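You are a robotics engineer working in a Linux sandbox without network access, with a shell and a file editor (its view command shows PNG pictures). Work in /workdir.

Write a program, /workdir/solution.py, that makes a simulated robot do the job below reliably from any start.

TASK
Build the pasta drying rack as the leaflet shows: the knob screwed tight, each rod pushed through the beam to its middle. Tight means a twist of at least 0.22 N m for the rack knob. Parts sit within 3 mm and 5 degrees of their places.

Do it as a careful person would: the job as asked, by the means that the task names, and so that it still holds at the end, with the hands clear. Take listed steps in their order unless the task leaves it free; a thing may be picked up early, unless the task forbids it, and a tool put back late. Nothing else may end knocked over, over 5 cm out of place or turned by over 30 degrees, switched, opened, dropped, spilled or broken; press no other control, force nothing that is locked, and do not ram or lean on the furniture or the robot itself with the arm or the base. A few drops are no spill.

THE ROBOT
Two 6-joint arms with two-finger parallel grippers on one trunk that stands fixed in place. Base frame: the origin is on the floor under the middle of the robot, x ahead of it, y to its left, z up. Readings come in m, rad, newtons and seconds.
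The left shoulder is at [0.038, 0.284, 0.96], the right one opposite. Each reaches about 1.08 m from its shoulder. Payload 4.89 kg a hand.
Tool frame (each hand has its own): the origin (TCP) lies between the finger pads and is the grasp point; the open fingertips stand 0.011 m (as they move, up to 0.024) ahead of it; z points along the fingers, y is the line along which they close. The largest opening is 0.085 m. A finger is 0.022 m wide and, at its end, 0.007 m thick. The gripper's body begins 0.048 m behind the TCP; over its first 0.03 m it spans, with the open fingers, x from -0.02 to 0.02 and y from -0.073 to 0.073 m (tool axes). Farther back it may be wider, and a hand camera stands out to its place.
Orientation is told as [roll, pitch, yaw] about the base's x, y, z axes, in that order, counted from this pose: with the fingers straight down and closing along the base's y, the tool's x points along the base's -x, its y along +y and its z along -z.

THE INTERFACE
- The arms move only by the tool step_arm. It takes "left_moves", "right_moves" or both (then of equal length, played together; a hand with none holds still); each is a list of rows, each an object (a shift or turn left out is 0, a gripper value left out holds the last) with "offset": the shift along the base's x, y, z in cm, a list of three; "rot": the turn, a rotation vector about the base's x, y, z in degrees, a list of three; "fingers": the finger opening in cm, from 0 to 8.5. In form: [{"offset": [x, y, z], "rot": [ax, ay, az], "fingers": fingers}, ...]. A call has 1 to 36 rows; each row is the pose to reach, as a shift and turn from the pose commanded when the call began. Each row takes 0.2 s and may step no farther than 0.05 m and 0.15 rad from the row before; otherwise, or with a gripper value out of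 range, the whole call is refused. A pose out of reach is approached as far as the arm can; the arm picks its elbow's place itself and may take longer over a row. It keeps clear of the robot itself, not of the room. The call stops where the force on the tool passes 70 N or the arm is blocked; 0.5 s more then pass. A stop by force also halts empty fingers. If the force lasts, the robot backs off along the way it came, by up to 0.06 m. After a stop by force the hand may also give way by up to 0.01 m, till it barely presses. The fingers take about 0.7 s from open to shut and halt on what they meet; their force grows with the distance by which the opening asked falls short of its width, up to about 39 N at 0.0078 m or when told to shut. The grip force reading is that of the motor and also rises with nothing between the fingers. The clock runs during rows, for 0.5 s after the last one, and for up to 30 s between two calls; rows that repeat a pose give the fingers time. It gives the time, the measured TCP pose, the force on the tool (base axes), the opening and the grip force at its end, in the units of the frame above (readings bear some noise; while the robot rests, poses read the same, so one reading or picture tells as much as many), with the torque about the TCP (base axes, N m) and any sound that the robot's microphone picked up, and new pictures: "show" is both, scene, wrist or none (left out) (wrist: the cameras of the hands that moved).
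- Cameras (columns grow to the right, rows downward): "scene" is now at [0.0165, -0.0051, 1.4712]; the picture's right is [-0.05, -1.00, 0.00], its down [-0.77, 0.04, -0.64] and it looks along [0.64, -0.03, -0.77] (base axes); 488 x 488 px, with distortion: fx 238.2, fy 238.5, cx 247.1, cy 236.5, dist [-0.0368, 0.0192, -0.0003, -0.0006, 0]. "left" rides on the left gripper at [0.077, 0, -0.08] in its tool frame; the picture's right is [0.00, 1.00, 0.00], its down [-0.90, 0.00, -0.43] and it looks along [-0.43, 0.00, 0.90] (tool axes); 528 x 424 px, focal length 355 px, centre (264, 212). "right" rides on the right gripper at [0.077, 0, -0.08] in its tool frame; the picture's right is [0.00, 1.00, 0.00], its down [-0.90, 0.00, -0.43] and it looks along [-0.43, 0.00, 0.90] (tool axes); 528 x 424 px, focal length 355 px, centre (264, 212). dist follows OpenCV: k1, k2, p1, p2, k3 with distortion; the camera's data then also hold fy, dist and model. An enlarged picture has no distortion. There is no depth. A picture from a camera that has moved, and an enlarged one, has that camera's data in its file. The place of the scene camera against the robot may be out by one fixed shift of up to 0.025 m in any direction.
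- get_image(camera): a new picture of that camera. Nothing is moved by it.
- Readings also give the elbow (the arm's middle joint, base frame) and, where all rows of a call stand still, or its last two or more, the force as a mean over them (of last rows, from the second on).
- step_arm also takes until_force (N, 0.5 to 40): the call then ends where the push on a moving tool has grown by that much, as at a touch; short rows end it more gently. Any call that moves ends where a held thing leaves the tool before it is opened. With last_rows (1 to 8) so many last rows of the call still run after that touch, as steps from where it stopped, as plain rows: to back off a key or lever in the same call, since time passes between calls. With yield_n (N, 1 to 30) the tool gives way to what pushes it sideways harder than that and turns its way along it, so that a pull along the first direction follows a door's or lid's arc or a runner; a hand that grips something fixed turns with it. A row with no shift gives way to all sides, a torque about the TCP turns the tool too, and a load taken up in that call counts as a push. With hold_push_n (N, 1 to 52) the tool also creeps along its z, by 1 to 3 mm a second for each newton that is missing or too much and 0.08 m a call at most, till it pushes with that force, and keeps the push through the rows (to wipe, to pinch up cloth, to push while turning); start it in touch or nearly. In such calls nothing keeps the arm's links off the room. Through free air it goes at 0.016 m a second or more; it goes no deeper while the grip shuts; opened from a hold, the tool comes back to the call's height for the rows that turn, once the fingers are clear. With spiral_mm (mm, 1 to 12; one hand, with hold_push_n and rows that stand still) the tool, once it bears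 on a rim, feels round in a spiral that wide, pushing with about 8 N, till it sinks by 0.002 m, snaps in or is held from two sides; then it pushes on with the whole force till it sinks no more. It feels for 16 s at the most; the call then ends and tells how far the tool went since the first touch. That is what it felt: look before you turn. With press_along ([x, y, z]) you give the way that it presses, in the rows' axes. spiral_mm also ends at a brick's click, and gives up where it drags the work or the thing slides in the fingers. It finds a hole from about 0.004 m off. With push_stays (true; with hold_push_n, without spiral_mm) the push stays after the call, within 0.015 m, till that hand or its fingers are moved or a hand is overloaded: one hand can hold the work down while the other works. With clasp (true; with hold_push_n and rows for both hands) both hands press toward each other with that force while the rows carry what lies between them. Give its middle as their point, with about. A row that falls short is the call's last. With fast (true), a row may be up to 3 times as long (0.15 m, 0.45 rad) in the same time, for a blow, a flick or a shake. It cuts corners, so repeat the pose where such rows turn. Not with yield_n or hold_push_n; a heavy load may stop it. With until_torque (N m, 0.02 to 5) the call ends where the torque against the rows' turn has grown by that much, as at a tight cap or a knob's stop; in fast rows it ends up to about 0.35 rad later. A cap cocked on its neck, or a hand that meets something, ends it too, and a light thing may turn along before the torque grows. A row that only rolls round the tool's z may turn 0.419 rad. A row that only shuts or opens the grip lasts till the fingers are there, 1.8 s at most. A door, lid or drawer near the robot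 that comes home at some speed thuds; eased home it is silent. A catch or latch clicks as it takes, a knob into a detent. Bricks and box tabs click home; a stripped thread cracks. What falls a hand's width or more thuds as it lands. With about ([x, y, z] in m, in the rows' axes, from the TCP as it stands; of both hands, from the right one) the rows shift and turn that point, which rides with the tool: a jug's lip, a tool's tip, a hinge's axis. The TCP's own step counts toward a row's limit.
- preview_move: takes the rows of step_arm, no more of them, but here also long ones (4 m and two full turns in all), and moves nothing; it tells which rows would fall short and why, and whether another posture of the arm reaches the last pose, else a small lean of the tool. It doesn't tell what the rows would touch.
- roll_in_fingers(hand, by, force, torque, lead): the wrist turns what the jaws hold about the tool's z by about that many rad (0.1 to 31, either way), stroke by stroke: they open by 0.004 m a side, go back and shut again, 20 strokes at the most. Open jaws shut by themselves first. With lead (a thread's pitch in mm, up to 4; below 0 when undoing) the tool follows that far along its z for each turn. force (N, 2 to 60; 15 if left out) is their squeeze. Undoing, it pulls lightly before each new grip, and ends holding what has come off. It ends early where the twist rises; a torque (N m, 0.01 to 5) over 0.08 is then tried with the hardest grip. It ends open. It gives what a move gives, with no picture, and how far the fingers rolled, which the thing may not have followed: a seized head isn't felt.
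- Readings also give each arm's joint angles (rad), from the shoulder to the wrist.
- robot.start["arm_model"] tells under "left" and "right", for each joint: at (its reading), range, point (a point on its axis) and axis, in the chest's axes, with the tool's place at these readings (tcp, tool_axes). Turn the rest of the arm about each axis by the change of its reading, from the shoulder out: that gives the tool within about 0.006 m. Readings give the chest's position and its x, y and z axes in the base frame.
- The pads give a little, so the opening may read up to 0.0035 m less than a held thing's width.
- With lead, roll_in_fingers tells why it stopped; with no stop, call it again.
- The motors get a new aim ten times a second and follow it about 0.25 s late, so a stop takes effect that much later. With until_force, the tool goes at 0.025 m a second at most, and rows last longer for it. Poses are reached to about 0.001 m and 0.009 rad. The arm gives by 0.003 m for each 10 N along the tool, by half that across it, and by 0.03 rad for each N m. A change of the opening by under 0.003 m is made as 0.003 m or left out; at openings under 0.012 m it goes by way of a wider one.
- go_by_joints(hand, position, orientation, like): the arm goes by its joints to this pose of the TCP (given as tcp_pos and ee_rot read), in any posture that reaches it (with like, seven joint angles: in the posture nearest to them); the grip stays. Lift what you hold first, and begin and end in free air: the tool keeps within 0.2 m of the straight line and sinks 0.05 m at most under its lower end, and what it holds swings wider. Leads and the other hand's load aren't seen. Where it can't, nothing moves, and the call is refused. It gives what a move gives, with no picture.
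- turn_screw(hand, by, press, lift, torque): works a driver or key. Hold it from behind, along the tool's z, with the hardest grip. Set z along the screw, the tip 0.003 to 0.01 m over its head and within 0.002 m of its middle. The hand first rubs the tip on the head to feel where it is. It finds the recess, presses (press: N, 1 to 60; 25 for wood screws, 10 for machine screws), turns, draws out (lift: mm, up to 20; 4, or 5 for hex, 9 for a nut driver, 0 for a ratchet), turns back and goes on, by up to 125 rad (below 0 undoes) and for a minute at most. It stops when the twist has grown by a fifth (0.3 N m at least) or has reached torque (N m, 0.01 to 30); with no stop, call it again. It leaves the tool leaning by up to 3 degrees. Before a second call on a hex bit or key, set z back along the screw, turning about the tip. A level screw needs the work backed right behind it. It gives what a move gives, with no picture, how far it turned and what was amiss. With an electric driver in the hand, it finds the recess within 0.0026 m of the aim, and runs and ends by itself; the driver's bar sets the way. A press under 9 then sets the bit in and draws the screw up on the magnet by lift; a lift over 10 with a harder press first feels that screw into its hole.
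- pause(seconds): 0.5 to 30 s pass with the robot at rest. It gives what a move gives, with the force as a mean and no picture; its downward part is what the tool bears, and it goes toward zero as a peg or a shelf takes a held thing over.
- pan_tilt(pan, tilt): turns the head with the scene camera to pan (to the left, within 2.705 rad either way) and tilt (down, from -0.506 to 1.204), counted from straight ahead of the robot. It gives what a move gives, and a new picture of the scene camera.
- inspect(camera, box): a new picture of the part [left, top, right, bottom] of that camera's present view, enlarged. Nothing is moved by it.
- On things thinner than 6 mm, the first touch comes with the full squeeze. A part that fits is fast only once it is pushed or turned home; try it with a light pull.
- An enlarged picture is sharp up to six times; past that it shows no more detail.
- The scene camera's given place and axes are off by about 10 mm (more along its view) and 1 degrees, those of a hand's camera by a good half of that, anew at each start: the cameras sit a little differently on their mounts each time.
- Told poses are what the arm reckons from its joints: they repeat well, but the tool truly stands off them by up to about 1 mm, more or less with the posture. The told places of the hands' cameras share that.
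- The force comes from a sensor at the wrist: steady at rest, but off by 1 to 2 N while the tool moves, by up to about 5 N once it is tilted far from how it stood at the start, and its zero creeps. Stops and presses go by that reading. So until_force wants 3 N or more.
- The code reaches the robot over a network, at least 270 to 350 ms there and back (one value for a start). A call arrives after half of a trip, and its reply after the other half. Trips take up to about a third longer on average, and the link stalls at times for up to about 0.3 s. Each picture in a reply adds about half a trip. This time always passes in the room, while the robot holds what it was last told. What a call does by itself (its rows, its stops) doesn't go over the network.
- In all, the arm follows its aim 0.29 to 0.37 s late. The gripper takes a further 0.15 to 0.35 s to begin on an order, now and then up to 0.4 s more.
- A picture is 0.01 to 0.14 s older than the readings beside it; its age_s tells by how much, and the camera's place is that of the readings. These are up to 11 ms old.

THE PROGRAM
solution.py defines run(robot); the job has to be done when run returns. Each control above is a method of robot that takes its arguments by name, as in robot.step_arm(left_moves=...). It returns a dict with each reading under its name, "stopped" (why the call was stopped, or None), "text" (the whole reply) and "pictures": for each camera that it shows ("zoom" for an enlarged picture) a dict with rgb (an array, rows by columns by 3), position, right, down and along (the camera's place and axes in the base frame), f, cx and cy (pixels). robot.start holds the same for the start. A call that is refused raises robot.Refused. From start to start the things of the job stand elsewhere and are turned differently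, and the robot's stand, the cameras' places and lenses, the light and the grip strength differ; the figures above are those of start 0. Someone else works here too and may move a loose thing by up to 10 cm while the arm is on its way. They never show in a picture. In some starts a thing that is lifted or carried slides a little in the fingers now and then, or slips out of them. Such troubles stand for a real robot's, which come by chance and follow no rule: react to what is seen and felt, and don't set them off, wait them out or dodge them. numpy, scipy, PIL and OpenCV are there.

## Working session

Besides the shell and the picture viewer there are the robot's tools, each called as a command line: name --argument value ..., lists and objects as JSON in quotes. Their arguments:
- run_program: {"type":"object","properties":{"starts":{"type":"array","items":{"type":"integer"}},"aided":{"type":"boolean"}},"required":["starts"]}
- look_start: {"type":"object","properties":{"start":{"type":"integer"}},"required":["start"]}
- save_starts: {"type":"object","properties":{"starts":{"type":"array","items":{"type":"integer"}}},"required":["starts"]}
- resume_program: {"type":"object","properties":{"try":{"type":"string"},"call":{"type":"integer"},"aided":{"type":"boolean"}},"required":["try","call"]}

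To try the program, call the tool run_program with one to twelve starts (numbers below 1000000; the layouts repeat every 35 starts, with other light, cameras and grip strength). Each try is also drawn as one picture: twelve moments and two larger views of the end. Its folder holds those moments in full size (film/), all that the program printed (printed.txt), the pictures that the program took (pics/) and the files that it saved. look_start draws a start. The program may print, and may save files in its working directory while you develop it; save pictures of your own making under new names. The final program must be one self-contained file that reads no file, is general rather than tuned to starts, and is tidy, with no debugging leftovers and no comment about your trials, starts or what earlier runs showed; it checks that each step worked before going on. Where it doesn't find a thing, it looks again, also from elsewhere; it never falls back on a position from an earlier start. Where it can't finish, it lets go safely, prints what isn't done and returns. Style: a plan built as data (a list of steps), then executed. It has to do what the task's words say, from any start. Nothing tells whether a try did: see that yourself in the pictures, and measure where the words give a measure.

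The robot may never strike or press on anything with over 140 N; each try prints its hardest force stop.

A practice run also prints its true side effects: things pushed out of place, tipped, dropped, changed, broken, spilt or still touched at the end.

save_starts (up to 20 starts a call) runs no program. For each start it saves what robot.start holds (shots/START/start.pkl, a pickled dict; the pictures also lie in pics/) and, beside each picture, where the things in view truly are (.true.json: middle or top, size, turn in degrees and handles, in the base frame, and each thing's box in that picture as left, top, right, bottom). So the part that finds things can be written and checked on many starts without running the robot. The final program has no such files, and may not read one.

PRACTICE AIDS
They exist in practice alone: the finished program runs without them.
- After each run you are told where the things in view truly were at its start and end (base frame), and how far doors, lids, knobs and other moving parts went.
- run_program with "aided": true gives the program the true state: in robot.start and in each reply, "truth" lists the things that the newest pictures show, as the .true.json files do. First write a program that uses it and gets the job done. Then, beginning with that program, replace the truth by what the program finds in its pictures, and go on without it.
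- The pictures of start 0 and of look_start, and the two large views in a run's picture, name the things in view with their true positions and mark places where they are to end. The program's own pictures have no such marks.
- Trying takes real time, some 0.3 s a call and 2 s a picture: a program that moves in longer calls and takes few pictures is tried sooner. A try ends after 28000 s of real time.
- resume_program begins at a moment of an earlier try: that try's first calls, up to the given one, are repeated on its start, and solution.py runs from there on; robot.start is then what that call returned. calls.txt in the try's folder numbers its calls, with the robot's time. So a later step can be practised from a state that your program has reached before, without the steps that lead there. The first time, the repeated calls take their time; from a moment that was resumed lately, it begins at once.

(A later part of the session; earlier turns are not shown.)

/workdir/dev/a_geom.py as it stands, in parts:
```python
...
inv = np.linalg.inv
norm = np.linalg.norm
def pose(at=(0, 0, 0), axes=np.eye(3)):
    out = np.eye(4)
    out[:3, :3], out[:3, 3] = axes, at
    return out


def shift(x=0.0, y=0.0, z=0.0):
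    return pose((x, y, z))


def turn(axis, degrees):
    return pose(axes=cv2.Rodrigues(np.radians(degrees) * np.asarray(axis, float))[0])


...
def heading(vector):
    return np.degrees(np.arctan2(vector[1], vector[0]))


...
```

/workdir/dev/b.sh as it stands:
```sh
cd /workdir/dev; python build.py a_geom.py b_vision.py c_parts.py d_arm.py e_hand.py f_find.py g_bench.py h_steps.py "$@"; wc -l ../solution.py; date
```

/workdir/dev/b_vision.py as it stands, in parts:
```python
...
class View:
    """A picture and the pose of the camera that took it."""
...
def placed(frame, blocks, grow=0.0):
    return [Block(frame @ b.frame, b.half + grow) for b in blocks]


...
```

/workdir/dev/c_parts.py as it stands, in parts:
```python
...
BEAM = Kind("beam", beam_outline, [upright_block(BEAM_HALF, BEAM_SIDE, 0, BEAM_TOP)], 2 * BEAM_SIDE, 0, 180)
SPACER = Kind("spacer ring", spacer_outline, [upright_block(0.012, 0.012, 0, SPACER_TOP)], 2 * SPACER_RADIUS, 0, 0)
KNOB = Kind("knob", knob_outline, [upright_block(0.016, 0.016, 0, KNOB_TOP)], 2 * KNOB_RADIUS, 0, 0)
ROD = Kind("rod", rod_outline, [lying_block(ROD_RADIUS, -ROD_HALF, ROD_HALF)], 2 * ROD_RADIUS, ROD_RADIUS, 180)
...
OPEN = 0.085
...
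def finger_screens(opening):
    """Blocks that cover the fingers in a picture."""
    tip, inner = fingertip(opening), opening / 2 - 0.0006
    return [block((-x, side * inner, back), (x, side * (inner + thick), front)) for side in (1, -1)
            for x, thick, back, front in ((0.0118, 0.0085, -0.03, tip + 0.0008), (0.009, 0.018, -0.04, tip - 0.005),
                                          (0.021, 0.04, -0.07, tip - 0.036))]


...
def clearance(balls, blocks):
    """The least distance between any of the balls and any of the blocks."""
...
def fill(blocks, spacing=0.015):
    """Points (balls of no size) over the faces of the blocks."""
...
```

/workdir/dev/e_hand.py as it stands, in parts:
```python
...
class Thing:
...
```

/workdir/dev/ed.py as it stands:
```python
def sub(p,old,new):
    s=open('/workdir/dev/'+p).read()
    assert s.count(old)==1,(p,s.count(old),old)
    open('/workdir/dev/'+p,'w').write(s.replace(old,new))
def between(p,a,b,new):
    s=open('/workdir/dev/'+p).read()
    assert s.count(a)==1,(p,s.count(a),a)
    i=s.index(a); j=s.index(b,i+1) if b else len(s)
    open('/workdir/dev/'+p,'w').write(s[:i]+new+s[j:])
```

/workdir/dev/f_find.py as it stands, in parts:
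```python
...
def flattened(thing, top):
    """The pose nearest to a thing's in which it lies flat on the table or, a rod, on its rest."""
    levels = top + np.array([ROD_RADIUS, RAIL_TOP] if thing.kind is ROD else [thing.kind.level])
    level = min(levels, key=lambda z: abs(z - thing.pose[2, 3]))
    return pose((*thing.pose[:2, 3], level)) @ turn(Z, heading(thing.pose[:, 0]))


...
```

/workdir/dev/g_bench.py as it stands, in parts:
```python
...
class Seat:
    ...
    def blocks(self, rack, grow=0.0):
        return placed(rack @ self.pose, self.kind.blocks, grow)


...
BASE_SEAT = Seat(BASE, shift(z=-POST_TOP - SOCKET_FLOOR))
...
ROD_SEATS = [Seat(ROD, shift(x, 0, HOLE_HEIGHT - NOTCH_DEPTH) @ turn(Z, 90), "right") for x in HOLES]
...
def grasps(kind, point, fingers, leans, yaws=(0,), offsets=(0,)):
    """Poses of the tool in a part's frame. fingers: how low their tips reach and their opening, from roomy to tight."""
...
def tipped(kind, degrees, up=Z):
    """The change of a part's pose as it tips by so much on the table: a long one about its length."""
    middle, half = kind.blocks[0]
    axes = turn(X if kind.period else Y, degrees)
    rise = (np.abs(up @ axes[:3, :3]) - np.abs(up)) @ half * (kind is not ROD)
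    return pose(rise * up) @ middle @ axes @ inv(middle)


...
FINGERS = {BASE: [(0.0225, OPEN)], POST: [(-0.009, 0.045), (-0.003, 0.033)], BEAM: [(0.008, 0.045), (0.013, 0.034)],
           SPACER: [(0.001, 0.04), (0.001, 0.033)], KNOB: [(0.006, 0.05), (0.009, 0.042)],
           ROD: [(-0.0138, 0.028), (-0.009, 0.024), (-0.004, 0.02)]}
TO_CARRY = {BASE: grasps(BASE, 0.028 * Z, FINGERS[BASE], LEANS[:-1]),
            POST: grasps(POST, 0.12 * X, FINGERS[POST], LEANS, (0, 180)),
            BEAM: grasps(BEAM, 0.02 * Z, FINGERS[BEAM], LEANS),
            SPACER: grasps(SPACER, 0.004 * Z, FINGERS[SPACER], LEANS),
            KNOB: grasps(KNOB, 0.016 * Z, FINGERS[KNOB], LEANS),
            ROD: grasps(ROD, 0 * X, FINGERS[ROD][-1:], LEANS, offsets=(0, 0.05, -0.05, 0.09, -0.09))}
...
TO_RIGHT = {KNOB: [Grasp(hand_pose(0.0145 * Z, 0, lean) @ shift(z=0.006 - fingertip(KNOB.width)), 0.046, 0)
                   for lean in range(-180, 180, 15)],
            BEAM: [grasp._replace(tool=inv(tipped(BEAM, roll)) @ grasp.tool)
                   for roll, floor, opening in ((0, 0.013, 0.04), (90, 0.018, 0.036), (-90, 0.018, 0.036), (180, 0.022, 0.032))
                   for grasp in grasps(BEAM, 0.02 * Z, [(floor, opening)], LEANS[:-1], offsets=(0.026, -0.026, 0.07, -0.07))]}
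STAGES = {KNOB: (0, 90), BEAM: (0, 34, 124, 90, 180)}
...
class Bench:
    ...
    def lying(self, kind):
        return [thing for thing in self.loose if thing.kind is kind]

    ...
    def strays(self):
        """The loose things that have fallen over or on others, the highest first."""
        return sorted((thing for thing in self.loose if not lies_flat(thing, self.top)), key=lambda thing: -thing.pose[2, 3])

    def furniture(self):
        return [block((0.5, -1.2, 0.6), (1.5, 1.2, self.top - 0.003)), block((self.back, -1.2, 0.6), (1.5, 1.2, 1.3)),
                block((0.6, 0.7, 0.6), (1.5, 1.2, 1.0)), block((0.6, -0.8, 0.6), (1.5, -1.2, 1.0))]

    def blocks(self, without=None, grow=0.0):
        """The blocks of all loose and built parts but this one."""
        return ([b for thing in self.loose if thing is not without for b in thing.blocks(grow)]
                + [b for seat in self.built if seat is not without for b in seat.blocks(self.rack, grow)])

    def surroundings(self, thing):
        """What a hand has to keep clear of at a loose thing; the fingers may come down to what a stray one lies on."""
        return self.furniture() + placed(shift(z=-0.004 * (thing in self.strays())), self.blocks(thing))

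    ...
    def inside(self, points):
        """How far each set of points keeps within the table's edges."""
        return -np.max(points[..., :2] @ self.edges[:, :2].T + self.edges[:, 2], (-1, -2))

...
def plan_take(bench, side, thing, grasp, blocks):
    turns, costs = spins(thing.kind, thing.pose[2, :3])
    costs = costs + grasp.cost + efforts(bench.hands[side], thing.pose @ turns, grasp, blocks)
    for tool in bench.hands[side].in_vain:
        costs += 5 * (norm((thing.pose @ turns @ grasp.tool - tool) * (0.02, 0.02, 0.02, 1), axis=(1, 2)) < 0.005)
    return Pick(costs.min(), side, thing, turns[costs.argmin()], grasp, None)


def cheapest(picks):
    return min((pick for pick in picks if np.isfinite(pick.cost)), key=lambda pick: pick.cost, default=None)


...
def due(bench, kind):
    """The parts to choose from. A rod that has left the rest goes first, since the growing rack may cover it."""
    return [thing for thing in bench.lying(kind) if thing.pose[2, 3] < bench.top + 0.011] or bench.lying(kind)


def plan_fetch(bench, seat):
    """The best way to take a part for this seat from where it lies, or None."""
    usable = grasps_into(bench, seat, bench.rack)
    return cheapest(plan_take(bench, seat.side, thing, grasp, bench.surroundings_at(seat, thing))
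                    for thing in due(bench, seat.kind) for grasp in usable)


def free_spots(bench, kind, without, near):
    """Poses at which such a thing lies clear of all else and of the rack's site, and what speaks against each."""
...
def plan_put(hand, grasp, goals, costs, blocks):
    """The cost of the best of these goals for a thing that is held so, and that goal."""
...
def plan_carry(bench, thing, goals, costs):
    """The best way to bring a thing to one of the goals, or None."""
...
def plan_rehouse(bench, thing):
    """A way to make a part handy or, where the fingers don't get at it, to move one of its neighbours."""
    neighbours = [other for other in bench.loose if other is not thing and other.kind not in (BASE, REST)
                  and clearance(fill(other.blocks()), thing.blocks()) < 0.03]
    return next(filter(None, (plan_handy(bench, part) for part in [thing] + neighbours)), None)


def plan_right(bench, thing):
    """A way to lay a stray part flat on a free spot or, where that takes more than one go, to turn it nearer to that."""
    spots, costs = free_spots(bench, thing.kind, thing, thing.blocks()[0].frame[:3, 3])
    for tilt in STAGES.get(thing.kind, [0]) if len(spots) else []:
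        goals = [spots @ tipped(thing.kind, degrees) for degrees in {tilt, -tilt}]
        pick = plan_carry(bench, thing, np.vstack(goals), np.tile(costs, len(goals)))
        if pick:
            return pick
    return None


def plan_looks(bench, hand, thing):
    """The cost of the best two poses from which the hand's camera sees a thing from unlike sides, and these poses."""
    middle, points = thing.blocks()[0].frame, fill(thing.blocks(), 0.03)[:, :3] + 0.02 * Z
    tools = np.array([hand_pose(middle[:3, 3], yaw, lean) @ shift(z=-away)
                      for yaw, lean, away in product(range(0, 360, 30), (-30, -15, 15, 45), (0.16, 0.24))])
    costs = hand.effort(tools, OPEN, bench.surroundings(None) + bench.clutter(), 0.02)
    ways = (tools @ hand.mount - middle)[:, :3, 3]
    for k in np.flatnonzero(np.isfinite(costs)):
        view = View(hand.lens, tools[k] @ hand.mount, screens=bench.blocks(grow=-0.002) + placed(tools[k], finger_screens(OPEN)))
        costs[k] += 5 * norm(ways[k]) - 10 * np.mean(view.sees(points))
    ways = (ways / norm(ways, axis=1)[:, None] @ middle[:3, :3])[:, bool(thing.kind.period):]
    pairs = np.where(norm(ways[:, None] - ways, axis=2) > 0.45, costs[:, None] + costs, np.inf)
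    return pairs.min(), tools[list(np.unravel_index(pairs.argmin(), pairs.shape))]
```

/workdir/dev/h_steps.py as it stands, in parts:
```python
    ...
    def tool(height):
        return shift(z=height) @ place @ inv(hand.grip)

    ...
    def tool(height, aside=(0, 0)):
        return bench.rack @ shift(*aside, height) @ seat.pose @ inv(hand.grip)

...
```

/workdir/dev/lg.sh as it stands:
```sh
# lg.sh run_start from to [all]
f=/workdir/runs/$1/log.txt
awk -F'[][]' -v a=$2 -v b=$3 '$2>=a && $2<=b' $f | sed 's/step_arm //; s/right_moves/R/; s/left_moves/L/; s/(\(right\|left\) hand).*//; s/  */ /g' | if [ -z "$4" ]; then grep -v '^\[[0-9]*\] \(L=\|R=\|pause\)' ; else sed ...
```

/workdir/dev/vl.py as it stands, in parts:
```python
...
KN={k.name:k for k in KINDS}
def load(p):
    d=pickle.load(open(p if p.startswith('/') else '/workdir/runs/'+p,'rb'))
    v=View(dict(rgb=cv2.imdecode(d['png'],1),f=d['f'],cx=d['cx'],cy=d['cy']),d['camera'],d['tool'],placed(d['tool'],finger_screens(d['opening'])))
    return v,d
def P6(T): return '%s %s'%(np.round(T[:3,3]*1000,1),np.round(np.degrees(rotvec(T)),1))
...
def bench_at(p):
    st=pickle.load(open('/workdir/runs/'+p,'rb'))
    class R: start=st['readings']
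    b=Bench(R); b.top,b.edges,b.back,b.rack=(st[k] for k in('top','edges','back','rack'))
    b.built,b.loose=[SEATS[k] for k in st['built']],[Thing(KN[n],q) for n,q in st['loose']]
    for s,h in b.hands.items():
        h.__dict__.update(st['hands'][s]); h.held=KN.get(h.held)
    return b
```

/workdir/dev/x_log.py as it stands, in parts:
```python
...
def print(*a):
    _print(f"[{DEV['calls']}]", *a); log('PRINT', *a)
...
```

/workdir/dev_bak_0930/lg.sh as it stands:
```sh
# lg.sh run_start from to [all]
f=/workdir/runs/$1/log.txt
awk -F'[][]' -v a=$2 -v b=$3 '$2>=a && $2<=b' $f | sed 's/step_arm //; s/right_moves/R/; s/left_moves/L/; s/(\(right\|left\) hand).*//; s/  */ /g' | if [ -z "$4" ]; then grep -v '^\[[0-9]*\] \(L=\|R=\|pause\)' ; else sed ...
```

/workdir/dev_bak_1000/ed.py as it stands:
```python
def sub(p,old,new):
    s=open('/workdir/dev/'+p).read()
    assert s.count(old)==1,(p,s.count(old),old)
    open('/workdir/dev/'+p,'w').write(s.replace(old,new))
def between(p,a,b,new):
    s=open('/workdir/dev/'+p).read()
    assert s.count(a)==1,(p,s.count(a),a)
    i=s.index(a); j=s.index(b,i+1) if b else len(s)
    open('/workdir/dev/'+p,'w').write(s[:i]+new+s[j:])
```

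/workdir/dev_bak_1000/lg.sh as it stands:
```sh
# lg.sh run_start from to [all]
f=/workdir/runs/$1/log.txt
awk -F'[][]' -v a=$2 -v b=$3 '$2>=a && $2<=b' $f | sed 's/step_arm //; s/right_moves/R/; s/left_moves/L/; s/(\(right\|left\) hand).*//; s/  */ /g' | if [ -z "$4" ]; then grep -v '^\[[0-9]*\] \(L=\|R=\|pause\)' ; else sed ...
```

```bash
cd /workdir/dev && export OMP_NUM_THREADS=1 OPENBLAS_NUM_THREADS=1 && ls ../runs/024_start54/ck* ../runs/024_start47/ck* | xargs -n1 basename | tr '\n' ' ' && cat > t_r1.py <<'EOF'
from vl import *
rng=np.random.default_rng(int(sys.argv[2]))
cks={pickle.load(open(f,'rb'))['step']:f[len('/workdir/runs/'):] for f in sorted(glob.glob('/workdir/runs/024_start%s/ck*.pkl'%sys.argv[1]))}
def D(p): 
    if not p: return 'NONE'
    t=p.thing.pose@p.spin@p.grasp.tool; g=p.goal@p.grasp.tool
    return '%s c%.1f lean %d -> lean %d goal tilt %d (%.2f %.2f)'%(p.side[0],p.cost,np.degrees(np.arccos(-t[2,2])),np.degrees(np.arccos(-g[2,2])),np.degrees(np.arccos(np.clip(p.goal[2,2],-1,1))),*p.goal[:2,3])
for kind,step,tilts in ((KNOB,'screw the knob on',(0,55,90,135,180)),(SPACER,'put the spacer ring on the stud',(0,)),(BEAM,'lay the beam on the post',(0,90,180)),(ROD,'push the first middle rod to its middle',(0,))):
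    for tilt in tilts:
        for n in range(4 if len(tilts)>1 else 10):
            b=bench_at(cks[step]); b.loose.remove(b.lying(kind)[0])
            while 1:
                xy=b.rack[:2,3]+rng.uniform(-0.2,0.2,2)*(1 if n%2 else 0.5)
                P=pose((*xy,b.top+kind.level))@turn(Z,rng.uniform(0,360))@tipped(kind,tilt)
                t=Thing(kind,P)
                if clearance(fill(t.blocks(),0.005),BASE_SEAT.blocks(b.rack))<0: t.pose=shift(z=0.02)@P
                pts=fill(t.blocks(),0.005)
                if clearance(pts,b.blocks())>-0.0005 and b.inside(pts)>0: break
            b.loose.append(t); t0=time.process_time()
            pk=plan_right(b,t) if b.strays() else None
            t1=time.process_time()
            lk=[plan_looks(b,h,Thing(kind,flattened(t,b.top)))[0] for h in b.hands.values()]
            print(kind.name,tilt,np.round((inv(b.rack)@t.pose)[:2,3],2),'z%.3f'%(t.pose[2,3]-b.top),D(pk) if b.strays() else 'flat','| looks',np.round(lk,1),'cpu %.1f %.1f'%(t1-t0,time.process_time()-t1),flush=True)
EOF
python t_r1.py 48 0
```

```text
ck000.pkl ck010.pkl ck020.pkl ck027.pkl ck031.pkl ck041.pkl ck049.pkl ck051.pkl ck059.pkl ck061.pkl ck069.pkl ck071.pkl ck079.pkl ck081.pkl ck089.pkl ck091.pkl ck099.pkl ck101.pkl ck109.pkl ck111.pkl ck119.pkl ck121.pkl ck129.pkl ck131.pkl ck139.pkl ck141.pkl ck149.pkl ck151.pkl ck000.pkl ck010.pkl ck020.pkl ck027.pkl ck031.pkl ck059.pkl ck069.pkl ck076.pkl ck093.pkl ck099.pkl ck100.pkl ck108.pkl ck131.pkl ck153.pkl ck177.pkl ck199.pkl ck233.pkl ck242.pkl ck245.pkl ck254.pkl ck286.pkl ck322.pkl ck358.pkl ck396.pkl ck399.pkl ck408.pkl ck416.pkl ck424.pkl ck432.pkl ck440.pkl ck448.pkl ck456.pkl ck464.pkl Traceback (most recent call last):
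  File "/workdir/dev/t_r1.py", line 22, in <module>
    lk=[plan_looks(b,h,Thing(kind,flattened(t,b.top)))[0] for h in b.hands.values()]
        ~~~~~~~~~~^^^^^^^^^^^^^^^^^^^^^^^^^^^^^^^^^^^^
  File "sol", line 1427, in plan_looks
  File "sol", line 78, in __init__
AttributeError: 'tuple' object has no attribute 'astype'
```

```bash
cd /workdir/dev && export OMP_NUM_THREADS=1 OPENBLAS_NUM_THREADS=1 && cat > /tmp/e2.py <<'EOF'
import sys; sys.path.insert(0,'/workdir/dev')
from ed import *
sub('vl.py',"h.held=KN.get(h.held)","h.held=KN.get(h.held)\n        if h.lens: h.lens['rgb']=np.zeros(h.lens['rgb'],np.uint8)")
sub('g_bench.py','''    for k in np.flatnonzero(np.isfinite(costs)):
        view = View(hand.lens, tools[k] @ hand.mount, screens=bench.blocks(grow=-0.002) + placed(tools[k], finger_screens(OPEN)))
''','''    view, screens = View(hand.lens, None), bench.blocks(grow=-0.002)
    for k in np.flatnonzero(np.isfinite(costs)):
        view.camera, view.screens = tools[k] @ hand.mount, screens + placed(tools[k], finger_screens(OPEN))
''')
EOF
python /tmp/e2.py; python t_r1.py 48 0
```

```text
knob 0 [ 0.12 -0.02] z0.000 flat | looks [-14.1 -15. ] cpu 0.0 0.0
knob 0 [0.09 0.18] z0.000 flat | looks [-14.8   inf] cpu 0.0 0.0
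knob 0 [0.12 0.  ] z0.020 r c0.5 lean 45 -> lean 45 goal tilt 0 (0.92 -0.06) | looks [-12.2 -12.6] cpu 0.3 0.0
knob 0 [-0.    0.25] z0.000 flat | looks [-15.1   inf] cpu 0.0 0.0
knob 55 [-0.02  0.11] z0.013 l c1.1 lean 15 -> lean 45 goal tilt 0 (0.89 0.21) | looks [-12.4   inf] cpu 0.4 0.0
knob 55 [-0.02  0.2 ] z0.013 l c0.5 lean 45 -> lean 14 goal tilt 0 (0.89 0.24) | looks [-14.4   inf] cpu 0.4 0.0
knob 55 [-0.11 -0.02] z0.033 l c0.9 lean 45 -> lean 45 goal tilt 0 (0.71 0.27) | looks [-11.7 -12. ] cpu 0.4 0.1
knob 55 [0.19 0.02] z0.013 r c0.7 lean 51 -> lean 14 goal tilt 90 (0.94 -0.15) | looks [-12.4 -13. ] cpu 0.5 0.0
knob 90 [0.1  0.01] z0.016 NONE | looks [-14.4 -14.6] cpu 0.4 0.0
knob 90 [-0.14  0.14] z0.016 l c0.7 lean 14 -> lean 0 goal tilt 90 (0.73 0.30) | looks [-15.9 -14.4] cpu 0.6 0.1
knob 90 [-0.    0.13] z0.016 l c1.0 lean 46 -> lean 45 goal tilt 90 (0.91 0.19) | looks [-15.5   inf] cpu 0.4 0.0
knob 90 [0.18 0.01] z0.016 r c0.4 lean 46 -> lean 45 goal tilt 90 (0.94 -0.07) | looks [-13.  -15.1] cpu 0.4 0.0
knob 135 [-0.01 -0.12] z0.030 l c0.6 lean 48 -> lean 14 goal tilt 90 (0.70 -0.11) | looks [-14.4 -14.2] cpu 0.6 0.1
knob 135 [-0.07  0.15] z0.030 l c0.4 lean 39 -> lean 14 goal tilt 90 (0.82 0.27) | looks [-14.3   inf] cpu 0.5 0.0
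knob 135 [0.04 0.11] z0.050 l c0.6 lean 52 -> lean 0 goal tilt 90 (0.90 0.20) | looks [-9.4  inf] cpu 0.5 0.0
knob 135 [-0.13  0.08] z0.030 l c0.5 lean 65 -> lean 14 goal tilt 90 (0.73 0.26) | looks [-14.5 -13.2] cpu 0.5 0.1
knob 180 [-0.02 -0.12] z0.027 r c0.9 lean 29 -> lean 60 goal tilt 90 (0.72 -0.13) | looks [-15.6 -15.4] cpu 0.5 0.1
knob 180 [ 0.15 -0.13] z0.027 r c0.4 lean 45 -> lean 45 goal tilt 90 (0.81 -0.16) | looks [-14.9 -15.5] cpu 0.5 0.1
knob 180 [ 0.01 -0.13] z0.027 r c0.7 lean 29 -> lean 60 goal tilt 90 (0.72 -0.13) | looks [-15.3 -15.6] cpu 0.6 0.1
knob 180 [0.21 0.07] z0.027 r c1.0 lean 45 -> lean 45 goal tilt 90 (0.97 -0.07) | looks [-13.5 -13.3] cpu 0.4 0.0
spacer ring 0 [0.02 0.12] z0.000 flat | looks [-16.9   inf] cpu 0.0 0.0
spacer ring 0 [0.08 0.15] z0.000 flat | looks [-16.9   inf] cpu 0.0 0.0
spacer ring 0 [-0.11  0.03] z0.000 flat | looks [-17.1 -17.2] cpu 0.0 0.1
spacer ring 0 [-0.03  0.16] z0.000 flat | looks [-17.  inf] cpu 0.0 0.0
spacer ring 0 [-0.01  0.12] z0.000 flat | looks [-17.  -15.1] cpu 0.0 0.0
spacer ring 0 [0.03 0.25] z0.000 flat | looks [-17.1   inf] cpu 0.0 0.0
spacer ring 0 [ 0.02 -0.12] z0.000 flat | looks [-17.1 -17.3] cpu 0.0 0.1
spacer ring 0 [-0.01  0.17] z0.000 flat | looks [-17.1   inf] cpu 0.0 0.0
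spacer ring 0 [ 0.   -0.11] z0.000 flat | looks [-17.1 -17.2] cpu 0.0 0.1
spacer ring 0 [ 0.03 -0.12] z0.000 flat | looks [-17.1 -17.2] cpu 0.0 0.1
beam 0 [ 0.13 -0.01] z0.000 flat | looks [-14.3 -14.7] cpu 0.0 0.0
beam 0 [ 0.15 -0.09] z0.000 flat | looks [-14.9 -15.4] cpu 0.0 0.1
beam 0 [0.13 0.01] z0.000 flat | looks [  inf -14.1] cpu 0.0 0.0
beam 0 [0.16 0.06] z0.000 flat | looks [  inf -12.6] cpu 0.0 0.0
beam 90 [0.   0.13] z0.013 l c3.0 lean 0 -> lean 55 goal tilt 34 (0.97 0.21) | looks [-13.1   inf] cpu 1.2 0.0
beam 90 [0.21 0.07] z0.013 r c4.0 lean 28 -> lean 60 goal tilt 34 (0.90 -0.07) | looks [-12.  -12.1] cpu 1.0 0.0
beam 90 [ 0.15 -0.  ] z0.013 r c3.1 lean 15 -> lean 57 goal tilt 34 (0.89 -0.10) | looks [  inf -13.4] cpu 1.3 0.0
beam 90 [ 0.13 -0.15] z0.013 r c3.1 lean 0 -> lean 55 goal tilt 34 (0.86 -0.13) | looks [-13.4 -14. ] cpu 1.6 0.1
beam 180 [-0.01  0.12] z0.030 l c10.0 lean 65 -> lean 60 goal tilt 34 (0.94 0.21) | looks [-15.  inf] cpu 1.1 0.0
beam 180 [0.15 0.12] z0.030 l c3.5 lean 27 -> lean 60 goal tilt 124 (0.97 0.06) | looks [-13.7   inf] cpu 1.3 0.0
beam 180 [0.13 0.  ] z0.030 r c10.2 lean 65 -> lean 60 goal tilt 34 (0.85 -0.08) | looks [  inf -14.1] cpu 1.2 0.0
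beam 180 [0.01 0.26] z0.030 l c10.8 lean 62 -> lean 55 goal tilt 34 (0.97 0.27) | looks [-15.1   inf] cpu 1.0 0.0
rod 0 [0.12 0.01] z0.025 r c3.3 lean 40 -> lean 27 goal tilt 0 (0.89 -0.06) | looks [inf inf] cpu 0.6 0.0
rod 0 [ 0.1  -0.11] z0.025 r c1.6 lean 14 -> lean 14 goal tilt 0 (0.83 -0.12) | looks [-16.3 -17.2] cpu 0.7 0.1
rod 0 [ 0.09 -0.04] z0.025 r c1.9 lean 27 -> lean 27 goal tilt 0 (0.86 -0.12) | looks [  inf -16.6] cpu 0.6 0.0
rod 0 [-0.07  0.15] z0.005 flat | looks [-16.7   inf] cpu 0.0 0.0
rod 0 [-0.1   0.01] z0.025 l c2.6 lean 27 -> lean 27 goal tilt 0 (0.83 0.27) | looks [-17.1 -16.2] cpu 0.7 0.1
rod 0 [ 0.12 -0.08] z0.025 r c1.6 lean 14 -> lean 14 goal tilt 0 (0.83 -0.12) | looks [ inf -17.] cpu 0.7 0.0
rod 0 [0.01 0.12] z0.025 l c2.4 lean 40 -> lean 0 goal tilt 0 (0.86 0.27) | looks [-15.1   inf] cpu 0.6 0.0
rod 0 [ 0.08 -0.1 ] z0.025 r c1.7 lean 14 -> lean 14 goal tilt 0 (0.83 -0.12) | looks [-16.  -17.2] cpu 0.7 0.1
rod 0 [-0.08 -0.  ] z0.025 l c5.9 lean 29 -> lean 27 goal tilt 0 (0.83 0.27) | looks [-17.  inf] cpu 0.7 0.0
rod 0 [0.12 0.14] z0.025 NONE | looks [inf inf] cpu 0.5 0.0
```

```bash
cd /workdir/dev && export OMP_NUM_THREADS=1 OPENBLAS_NUM_THREADS=1 && cat > t_r2.py <<'EOF'
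from vl import *
cks={pickle.load(open(f,'rb'))['step']:f[len('/workdir/runs/'):] for f in sorted(glob.glob('/workdir/runs/024_start48/ck*.pkl'))}
b=bench_at(cks['screw the knob on']); b.loose.remove(b.lying(KNOB)[0])
print(b.hands['left'].arm.low,b.hands['left'].arm.high)
for xy in ((0.72,0.28),(0.72,-0.13),(0.92,0.25)):
  for yaw in range(0,360,30):
    t=Thing(KNOB,pose((*xy,b.top))@turn(Z,yaw)@tipped(KNOB,90)); b.loose.append(t)
    bl=b.surroundings(t)
    ok=[(s[0],-180+15*k) for s in b.hands for k,g in enumerate(TO_RIGHT[KNOB]) if np.isfinite(plan_take(b,s,t,g,bl).cost) and abs(k-12)<6]
    print(xy,yaw,ok); b.loose.pop()
spots,costs=free_spots(b,KNOB,None,b.rack[:3,3])
for k,g in enumerate(TO_RIGHT[KNOB]):
    if abs(k-12)<6: print(-180+15*k,[plan_put(h,g,spots,costs,b.surroundings(None))[0] for h in b.hands.values()])
EOF
python t_r2.py
```

```text
[-2.927 -1.618  0.17  -1.112  0.27  -3.014] [2.927 1.915 2.822 4.725 2.872 3.014]
(0.72, 0.28) 0 [('l', -75), ('l', -60)]
(0.72, 0.28) 30 [('l', -75), ('l', -60), ('l', -45), ('l', 45), ('l', 60), ('l', 75)]
(0.72, 0.28) 60 [('l', -75), ('l', -60), ('l', -45), ('l', -30), ('l', 45), ('l', 60), ('l', 75)]
(0.72, 0.28) 90 [('l', -75), ('l', -60), ('l', -45), ('l', -30), ('l', 45), ('l', 60), ('l', 75)]
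(0.72, 0.28) 120 [('l', -75), ('l', -60), ('l', -45), ('l', -30), ('l', 45), ('l', 60), ('l', 75)]
(0.72, 0.28) 150 [('l', -75), ('l', -60), ('l', -45), ('l', -30), ('l', 45), ('l', 60), ('l', 75), ('r', -60), ('r', -45), ('r', 45), ('r', 60)]
(0.72, 0.28) 180 [('l', 45), ('l', 60), ('l', 75), ('r', -60), ('r', -45), ('r', -30), ('r', 45), ('r', 60)]
(0.72, 0.28) 210 [('l', -75), ('l', -60), ('l', -45), ('l', -30), ('l', 45), ('l', 60), ('l', 75), ('r', 45), ('r', 60)]
(0.72, 0.28) 240 [('l', -75), ('l', -60), ('l', -45), ('l', -30), ('l', 45), ('l', 60), ('l', 75), ('r', -60), ('r', -45), ('r', 45), ('r', 60)]
(0.72, 0.28) 270 []
(0.72, 0.28) 300 [('l', -75), ('l', -60), ('l', 60), ('l', 75)]
(0.72, 0.28) 330 [('l', -75), ('l', -60), ('l', 60), ('l', 75)]
(0.72, -0.13) 0 [('r', -75), ('r', -60), ('r', 75)]
(0.72, -0.13) 30 [('r', -75), ('r', 75)]
(0.72, -0.13) 60 [('r', -75), ('r', 75)]
(0.72, -0.13) 90 [('l', -75), ('l', 75), ('r', -75), ('r', -60), ('r', 60), ('r', 75)]
(0.72, -0.13) 120 [('l', -75), ('l', -60), ('l', -45), ('l', -30), ('l', 45), ('l', 60), ('l', 75), ('r', -75), ('r', -60), ('r', -45), ('r', -30), ('r', 45), ('r', 60), ('r', 75)]
(0.72, -0.13) 150 [('l', 45), ('l', 60), ('l', 75), ('r', -75), ('r', -60), ('r', -45), ('r', -30), ('r', 45), ('r', 60), ('r', 75)]
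(0.72, -0.13) 180 [('l', -75), ('l', -60), ('l', -45), ('l', -30), ('l', 45), ('l', 60), ('l', 75), ('r', -75), ('r', -45), ('r', -30), ('r', 45), ('r', 60), ('r', 75)]
(0.72, -0.13) 210 [('l', -75), ('l', -60), ('l', -45), ('l', -30), ('l', 45), ('l', 60), ('l', 75), ('r', -75), ('r', -60), ('r', -45), ('r', -30), ('r', 45), ('r', 60), ('r', 75)]
(0.72, -0.13) 240 [('l', -75), ('l', -60), ('l', -45), ('l', 45), ('l', 60), ('l', 75), ('r', -75), ('r', -60), ('r', -45), ('r', -30), ('r', 45), ('r', 60), ('r', 75)]
(0.72, -0.13) 270 [('l', -75), ('l', 75), ('r', -75), ('r', -60), ('r', -45), ('r', -30), ('r', 60), ('r', 75)]
(0.72, -0.13) 300 [('r', -75), ('r', -60), ('r', -45), ('r', -30), ('r', 60), ('r', 75)]
(0.72, -0.13) 330 [('r', -75), ('r', -60), ('r', -45), ('r', 45), ('r', 60), ('r', 75)]
(0.92, 0.25) 0 []
(0.92, 0.25) 30 [('l', -75), ('l', 75)]
(0.92, 0.25) 60 [('l', -75), ('l', -60), ('l', 60), ('l', 75)]
(0.92, 0.25) 90 [('l', -75), ('l', -60), ('l', -45), ('l', -30), ('l', 45), ('l', 60), ('l', 75)]
(0.92, 0.25) 120 [('l', -75), ('l', -60), ('l', -45), ('l', -30), ('l', 45), ('l', 60), ('l', 75)]
(0.92, 0.25) 150 [('l', -75), ('l', -60), ('l', -45), ('l', -30), ('l', 45), ('l', 60), ('l', 75)]
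(0.92, 0.25) 180 [('l', 45), ('l', 60), ('l', 75)]
(0.92, 0.25) 210 [('l', -75), ('l', 75)]
(0.92, 0.25) 240 [('l', -75), ('l', 75)]
(0.92, 0.25) 270 [('l', -75), ('l', 75)]
(0.92, 0.25) 300 [('l', -75), ('l', 75)]
(0.92, 0.25) 330 []
-75 [np.float64(inf), np.float64(inf)]
-60 [np.float64(inf), np.float64(inf)]
-45 [np.float64(1.0531323234791112), np.float64(1.030092441026757)]
-30 [np.float64(1.0625215432575565), np.float64(1.0366212988699406)]
-15 [np.float64(1.0611159847339204), np.float64(1.0364654945489098)]
0 [np.float64(0.9590777219647765), np.float64(1.0473684205188964)]
15 [np.float64(1.1734705975108677), np.float64(1.038819117304106)]
30 [np.float64(1.331275151127374), np.float64(1.2898397356417217)]
45 [np.float64(1.2833916664122227), np.float64(1.3722041078147247)]
60 [np.float64(1.2246856983474919), np.float64(1.305860162916478)]
75 [np.float64(inf), np.float64(inf)]
```

```bash
cd /workdir/dev && export OMP_NUM_THREADS=1 OPENBLAS_NUM_THREADS=1 && cat > /tmp/e3.py <<'EOF'
import sys; sys.path.insert(0,'/workdir/dev')
from ed import *
between('g_bench.py','def plan_right(bench, thing):','def plan_looks','''def plan_right(bench, thing):
    """A way to lay a stray part flat on a free spot or, where that takes more than one go, to turn it nearer to that."""
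    spots, costs = free_spots(bench, thing.kind, thing, thing.blocks()[0].frame[:3, 3])
    picks = []
    for stage, tilt in enumerate(STAGES.get(thing.kind, [0]) if len(spots) else []):
        goals = np.vstack([spots @ tipped(thing.kind, degrees) for degrees in (tilt, -tilt)])
        averted = (1 + goals[:, 0, 2]) * (thing.kind is KNOB)   # a lying knob is best taken with its top toward the robot
        picks.append(plan_carry(bench, thing, goals, np.tile(costs, 2) + 4 * stage + 3 * averted))
    return cheapest(filter(None, picks))


''')
sub('g_bench.py','product(range(0, 360, 30), (-30, -15, 15, 45), (0.16, 0.24))','product(range(0, 360, 20), range(-30, 61, 15), (0.12, 0.18, 0.26))')
sub('g_bench.py','''    pairs = np.where(norm(ways[:, None] - ways, axis=2) > 0.45, costs[:, None] + costs, np.inf)
''','''    apart = norm(ways[:, None] - ways, axis=2)
    pairs = np.where(apart > 0.25, costs[:, None] + costs - 20 * np.minimum(apart, 0.5), np.inf)
''')
EOF
python /tmp/e3.py; python t_r1.py 48 0 | grep -v "spacer.*flat"; cat > t_r3.py <<'EOF'
from vl import *
b=bench_at('024_start54/ck254.pkl')
for t in b.lying(ROD): print(t.pose[:3,3],heading(t.pose[:,0]))
print(len(b.built),plan_fetch(b,ROD_SEATS[1]))
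p=plan_rehouse(b,due(b,ROD)[0]); print(p and (p.cost,p.side,p.grasp.tool[:3,3],p.goal[:3,3]))
EOF
python t_r3.py
```

```text
knob 0 [ 0.12 -0.02] z0.000 flat | looks [-24.9 -25.2] cpu 0.0 0.1
knob 0 [0.09 0.18] z0.000 flat | looks [-25.5 -22.9] cpu 0.0 0.1
knob 0 [0.12 0.  ] z0.020 r c3.5 lean 45 -> lean 45 goal tilt 0 (0.92 -0.06) | looks [-23.5 -23.4] cpu 0.5 0.1
knob 0 [-0.    0.25] z0.000 flat | looks [-25.7 -22.7] cpu 0.0 0.1
knob 55 [-0.02  0.11] z0.013 l c4.1 lean 15 -> lean 45 goal tilt 0 (0.89 0.21) | looks [-23.3 -20.7] cpu 0.6 0.2
knob 55 [-0.02  0.2 ] z0.013 l c3.5 lean 45 -> lean 14 goal tilt 0 (0.89 0.24) | looks [-24.7 -20. ] cpu 0.7 0.2
knob 55 [-0.11 -0.02] z0.033 l c4.0 lean 45 -> lean 45 goal tilt 0 (0.71 0.30) | looks [-22.3 -22.3] cpu 0.9 0.2
knob 55 [0.19 0.02] z0.013 r c5.9 lean 24 -> lean 14 goal tilt 90 (0.90 -0.08) | looks [-22.6 -24. ] cpu 0.5 0.1
knob 90 [0.1  0.01] z0.016 NONE | looks [-24.6 -24.9] cpu 0.4 0.1
knob 90 [-0.14  0.14] z0.016 l c4.7 lean 21 -> lean 14 goal tilt 90 (0.78 0.30) | looks [-26.2 -24.3] cpu 0.6 0.2
knob 90 [-0.    0.13] z0.016 l c6.3 lean 33 -> lean 29 goal tilt 90 (0.78 0.30) | looks [-26.  -21.9] cpu 0.5 0.2
knob 90 [0.18 0.01] z0.016 r c6.1 lean 33 -> lean 29 goal tilt 90 (0.72 -0.15) | looks [-24.2 -25.7] cpu 0.4 0.1
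knob 135 [-0.01 -0.12] z0.030 r c5.1 lean 48 -> lean 14 goal tilt 90 (0.72 -0.12) | looks [-24.9 -25.1] cpu 0.7 0.3
knob 135 [-0.07  0.15] z0.030 l c5.4 lean 48 -> lean 14 goal tilt 90 (0.84 0.27) | looks [-24.8 -21.6] cpu 0.6 0.2
knob 135 [0.04 0.11] z0.050 l c4.5 lean 52 -> lean 0 goal tilt 90 (0.90 0.21) | looks [-20.2 -16.5] cpu 0.5 0.1
knob 135 [-0.13  0.08] z0.030 l c5.0 lean 38 -> lean 29 goal tilt 90 (0.72 0.27) | looks [-24.4 -23.6] cpu 0.7 0.2
knob 180 [-0.02 -0.12] z0.027 r c5.6 lean 45 -> lean 45 goal tilt 90 (0.72 -0.16) | looks [-26.  -26.4] cpu 0.6 0.3
knob 180 [ 0.15 -0.13] z0.027 r c5.3 lean 45 -> lean 45 goal tilt 90 (0.72 -0.16) | looks [-25.4 -26.3] cpu 0.6 0.2
knob 180 [ 0.01 -0.13] z0.027 r c5.4 lean 45 -> lean 45 goal tilt 90 (0.72 -0.16) | looks [-25.9 -26.3] cpu 0.7 0.3
knob 180 [0.21 0.07] z0.027 r c7.5 lean 45 -> lean 45 goal tilt 90 (0.84 -0.13) | looks [-23.8 -25.4] cpu 0.5 0.1
beam 0 [ 0.13 -0.01] z0.000 flat | looks [-24.8 -24.1] cpu 0.0 0.2
beam 0 [ 0.15 -0.09] z0.000 flat | looks [-24.6 -25.4] cpu 0.0 0.2
beam 0 [0.13 0.01] z0.000 flat | looks [-24.2 -24.4] cpu 0.0 0.1
beam 0 [0.16 0.06] z0.000 flat | looks [-23.9 -23. ] cpu 0.0 0.1
beam 90 [0.   0.13] z0.013 l c7.0 lean 0 -> lean 55 goal tilt 34 (0.97 0.21) | looks [-23.7 -21.2] cpu 2.6 0.2
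beam 90 [0.21 0.07] z0.013 r c8.0 lean 28 -> lean 60 goal tilt 34 (0.90 -0.07) | looks [-21.4 -22.6] cpu 1.9 0.1
beam 90 [ 0.15 -0.  ] z0.013 r c7.1 lean 15 -> lean 57 goal tilt 34 (0.89 -0.10) | looks [-22.7 -23.3] cpu 2.4 0.1
beam 90 [ 0.13 -0.15] z0.013 r c7.1 lean 0 -> lean 55 goal tilt 34 (0.86 -0.13) | looks [-23.6 -24.1] cpu 3.0 0.3
beam 180 [-0.01  0.12] z0.030 l c10.7 lean 0 -> lean 56 goal tilt 124 (0.94 0.21) | looks [-24.9 -20.1] cpu 2.4 0.2
beam 180 [0.15 0.12] z0.030 l c11.5 lean 27 -> lean 60 goal tilt 124 (0.97 0.06) | looks [-23.7 -20.3] cpu 1.8 0.1
beam 180 [0.13 0.  ] z0.030 r c10.8 lean 0 -> lean 56 goal tilt 124 (0.97 -0.03) | looks [-24.3 -24.1] cpu 2.2 0.1
beam 180 [0.01 0.26] z0.030 l c10.9 lean 0 -> lean 56 goal tilt 124 (0.94 0.24) | looks [-25.1   inf] cpu 2.3 0.1
rod 0 [0.12 0.01] z0.025 r c3.3 lean 40 -> lean 27 goal tilt 0 (0.89 -0.06) | looks [-25.7 -27. ] cpu 0.6 0.1
rod 0 [ 0.1  -0.11] z0.025 r c1.6 lean 14 -> lean 14 goal tilt 0 (0.83 -0.12) | looks [-27.1 -27.4] cpu 0.7 0.2
rod 0 [ 0.09 -0.04] z0.025 r c1.9 lean 27 -> lean 27 goal tilt 0 (0.86 -0.12) | looks [-24.9 -26.6] cpu 0.6 0.1
rod 0 [-0.07  0.15] z0.005 flat | looks [-27.2 -21.1] cpu 0.0 0.1
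rod 0 [-0.1   0.01] z0.025 l c2.6 lean 27 -> lean 27 goal tilt 0 (0.83 0.27) | looks [-27.3 -26.9] cpu 0.7 0.2
rod 0 [ 0.12 -0.08] z0.025 r c1.6 lean 14 -> lean 14 goal tilt 0 (0.83 -0.12) | looks [-26.4 -27.5] cpu 0.6 0.1
rod 0 [0.01 0.12] z0.025 l c2.3 lean 40 -> lean 0 goal tilt 0 (0.89 0.27) | looks [-27.2 -24.3] cpu 0.6 0.1
rod 0 [ 0.08 -0.1 ] z0.025 r c1.7 lean 14 -> lean 14 goal tilt 0 (0.83 -0.12) | looks [-27.1 -27.4] cpu 0.7 0.2
rod 0 [-0.08 -0.  ] z0.025 l c5.9 lean 29 -> lean 27 goal tilt 0 (0.83 0.27) | looks [-27.4 -27.1] cpu 0.7 0.1
rod 0 [0.12 0.14] z0.025 NONE | looks [-26.6 -21.6] cpu 0.5 0.1
[ 0.762 -0.369  0.756] 88.03670787853868
[ 0.722 -0.368  0.756] 88.01211695081902
[ 0.892 -0.109  0.744] 162.06984370923453
[ 0.682 -0.367  0.756] 88.07547715084233
[ 0.883 -0.374  0.756] 87.96967012447764
6 None
None
```

```bash
cd /workdir/dev && export OMP_NUM_THREADS=1 OPENBLAS_NUM_THREADS=1 && sed -i 's/np.tile(costs, 2) + 4 \* stage + 3 \* averted/np.tile(costs, 2) + stage * (4 + 3 * averted)/' g_bench.py && cat > t_r3.py <<'EOF'
from vl import *
b=bench_at('024_start54/ck254.pkl')
t=due(b,ROD)[0]; print(P6(b.rack), P6(inv(b.rack)@t.pose), b.back)
for x in b.loose: print(x.kind.name,x.pose[:3,3],heading(x.pose[:,0]),clearance(fill(t.blocks(),0.005),x.blocks()))
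print('base',clearance(fill(t.blocks(),0.005),BASE_SEAT.blocks(b.rack)))
blocks=b.surroundings(t)+[q for seat in b.built[1:] for q in seat.blocks(b.rack,0.015)]
for s in b.hands:
    print(s,[(round(g.tool[0,3],2),round(plan_take(b,s,t,g,blocks).cost,1)) for g in TO_CARRY[ROD] if np.isfinite(plan_take(b,s,t,g,blocks).cost)])
spots,costs=free_spots(b,ROD,t,t.pose[:3,3]); print(len(spots))
for name,bl in (('furn',b.furniture()),('loose',b.furniture()+[q for x in b.loose if x is not t for q in x.blocks()]),('all',b.surroundings(t))):
  for s in b.hands:
    print(name,s,sum(np.isfinite(plan_take(b,s,t,g,bl).cost) for g in TO_CARRY[ROD]))
EOF
python t_r3.py
```

```text
[760.1  59.4 980.6] [  0.9  -0.2 -44.8] [ 212.4  -30.4 -235.3] [  -0.1   -1.2 -153.2] 1.06
rod rest [ 0.78  -0.37   0.739] 87.95342062963691 0.16835654789259444
rod [ 0.762 -0.369  0.756] 88.03670787853868 0.16586040817313147
rod [ 0.722 -0.368  0.756] 88.01211695081902 0.177198076160172
rod [ 0.892 -0.109  0.744] 162.06984370923453 -0.003333333333333295
rod [ 0.682 -0.367  0.756] 88.07547715084233 0.19021711004114095
rod [ 0.883 -0.374  0.756] 87.96967012447764 0.13295693649386947
base 0.007921403862276744
left []
right []
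2030
furn left 6
furn right 30
loose left 6
loose right 30
all left 0
all right 4
```

```bash
cd /workdir/dev && export OMP_NUM_THREADS=1 OPENBLAS_NUM_THREADS=1 && cat > t_r3.py <<'EOF'
from vl import *
b=bench_at('024_start54/ck254.pkl')
t=due(b,ROD)[0]
for berth in (0.015,0.01,0.005,0):
  blocks=b.surroundings(t)+[q for seat in b.built[1:] for q in seat.blocks(b.rack,berth)]
  for name,gs in (('now',TO_CARRY[ROD]),('more',grasps(ROD,0*X,FINGERS[ROD][-1:],range(-45,76,15),offsets=(0,0.05,-0.05,0.1,-0.1)))):
    for s in b.hands:
      ps=[(g,plan_take(b,s,t,g,blocks)) for g in gs]
      print(berth,name,s,[(float(round(g.tool[0,3],2)),int(np.degrees(np.arctan2(-g.tool[0,2],-g.tool[2,2]))),int(np.degrees(np.arcsin(p.spin[2,1])))) for g,p in ps if np.isfinite(p.cost)])
EOF
python t_r3.py; W=200 sh lg.sh 024_start54 232 254 all | head -60
```

```text
0.015 now left []
0.015 now right []
0.015 more left []
0.015 more right [(0.08, 59, 0)]
0.01 now left []
0.01 now right [(0.08, -14, 0), (-0.08, 14, 0)]
0.01 more left []
0.01 more right [(0.08, 59, 0)]
0.005 now left []
0.005 now right [(0.0, 0, 0), (0.08, -14, 0), (-0.08, 14, 0)]
0.005 more left []
0.005 more right [(0.0, 0, 0), (0.08, 59, 0)]
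0 now left []
0 now right [(0.0, 0, 0), (0.08, -14, 0), (-0.08, 14, 0), (0.11, 45, 0)]
0 more left []
0 more right [(0.0, 0, 0), (0.08, 59, 0)]
[232] R=5 t 697.4 at [ 0.723 -0.0333 1.117 ] F [-0.1 0. 0.4] o 0.0851 0.0 
[233] fit f233_071_find_beam_beam S 0.99 W 0.98 417 moved mm [ 0.4 0.4 -0.6] deg [-0.1 0.2 0.3] at [0.7602 0.0595 0.9746] -44.8
[233] rod offset 0.6
[233] STEP push the second inner rod to its middle t 697.4
[233] take rod right cost 1.8 opening 0.028 spin mm [0. 0. 0.] deg [ 0. 0. 180.] goal False
[234] R=26 t 705.7 at [ 0.8047 -0.322 0.8352] F [4.4 1.4 0. ] o 0.0851 0.1 
[235] R=2 t 707.1 at [ 0.8047 -0.3217 0.8353] F [4.7 1.6 0. ] o 0.0851 0.2 
[236] fit f236_072_locate_rod S 0.99 W 0.99 154 moved mm [0.7 1. 0.6] deg [ 0. 0.1 -0.1] at [ 0.802 -0.3702 0.757 ] 88.1
[237] R=3 t 710.0 at [ 0.8026 -0.3452 0.7979] F [4.2 2.3 1. ] o 0.0279 0.1 
[238] R=4 until_force=6 t 712.8 at [ 0.8021 -0.3634 0.7683] F [3.7 2.6 0.2] o 0.0279 0.0 
[239] R=1 t 714.6 at [ 0.8022 -0.3633 0.7684] F [3.9 2.5 0. ] o 0.0097 45.3 
[240] R=6 t 716.8 at [ 0.8021 -0.3633 0.8278] F [3.3 1.8 0.1] o 0.0097 45.1 
[240] TRUE drying rod [0.802, -0.371, 0.816] -2.0 90
[241] fit f241_074_regard_rod S 0.97 W 0.96 122 moved mm [ 0.4 0. -0.6] deg [-0. -0.1 -0. ]
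[242] R=26 t 722.1 at [ 0.7594 -0.0788 1.1226] F [ 0.9 -0.2 0.6] o 0.0 34.5 stopped in row 19 
[242] TRUE drying rod [0.891, -0.109, 0.745] -108.0 90
[242] PRINT push the second inner rod to its middle: the rod slipped out of the fingers
[242] STEP free the hands t 722.1
[243] L=1 t 724.0 at [0.7599 0.0594 0.8813] F [-2.4 1.3 -0.8] o 0.0605 0.1 
[244] L=4 t 725.8 at [0.718 0.1007 0.8916] F [-2.1 0.8 -0.5] o 0.0605 0.0 
[245] L=1 t 727.0 at [0.7178 0.101 0.8914] F [-2.5 0.7 -0.6] o 0.0605 0.0 
[245] STEP find the parts t 727.0
[246] L=26 t 733.4 at [0.4987 0.5516 1.1002] F [-0.6 0.6 -1.2] o 0.0851 0.1 
[247] L=2 t 734.8 at [0.4992 0.5513 1.1003] F [-0.4 0.5 -1.1] o 0.0851 0.0 
[248] R=10 t 737.8 at [ 0.7603 -0.3296 1.139 ] F [1. 1. 0.3] o 0.0847 0.0 
[250] R=14 t 742.1 at [ 0.4998 -0.5505 1.1004] F [0.5 1. 0.1] o 0.0847 0.2 
[251] L=14 t 745.9 at [0.7589 0.3318 1.1393] F [-1. 1.6 -0.4] o 0.0851 0.0 
[253] L=12 t 749.9 at [0.7201 0.032 1.14 ] F [-0.6 0.4 -0.9] o 0.0851 0.0 
[254] stock top 0.7394 missing [] rod rest [ 0.78 -0.37 0.739] 87; rod [ 0.762 -0.369 0.756] 88; rod [ 0.722 -0.368 0.756] 88; rod [ 0.892 -0.109 0.744] 162; rod [ 0.682 -0.367 0.756] 88; rod [ 0.883 
[254] STEP choose a site for the rack t 749.9
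[254] STEP clear the site t 749.9
[254] STEP set the base on the site t 749.9
[254] STEP lay the parts ready t 749.9
[254] STEP push the second inner rod to its middle t 749.9
```

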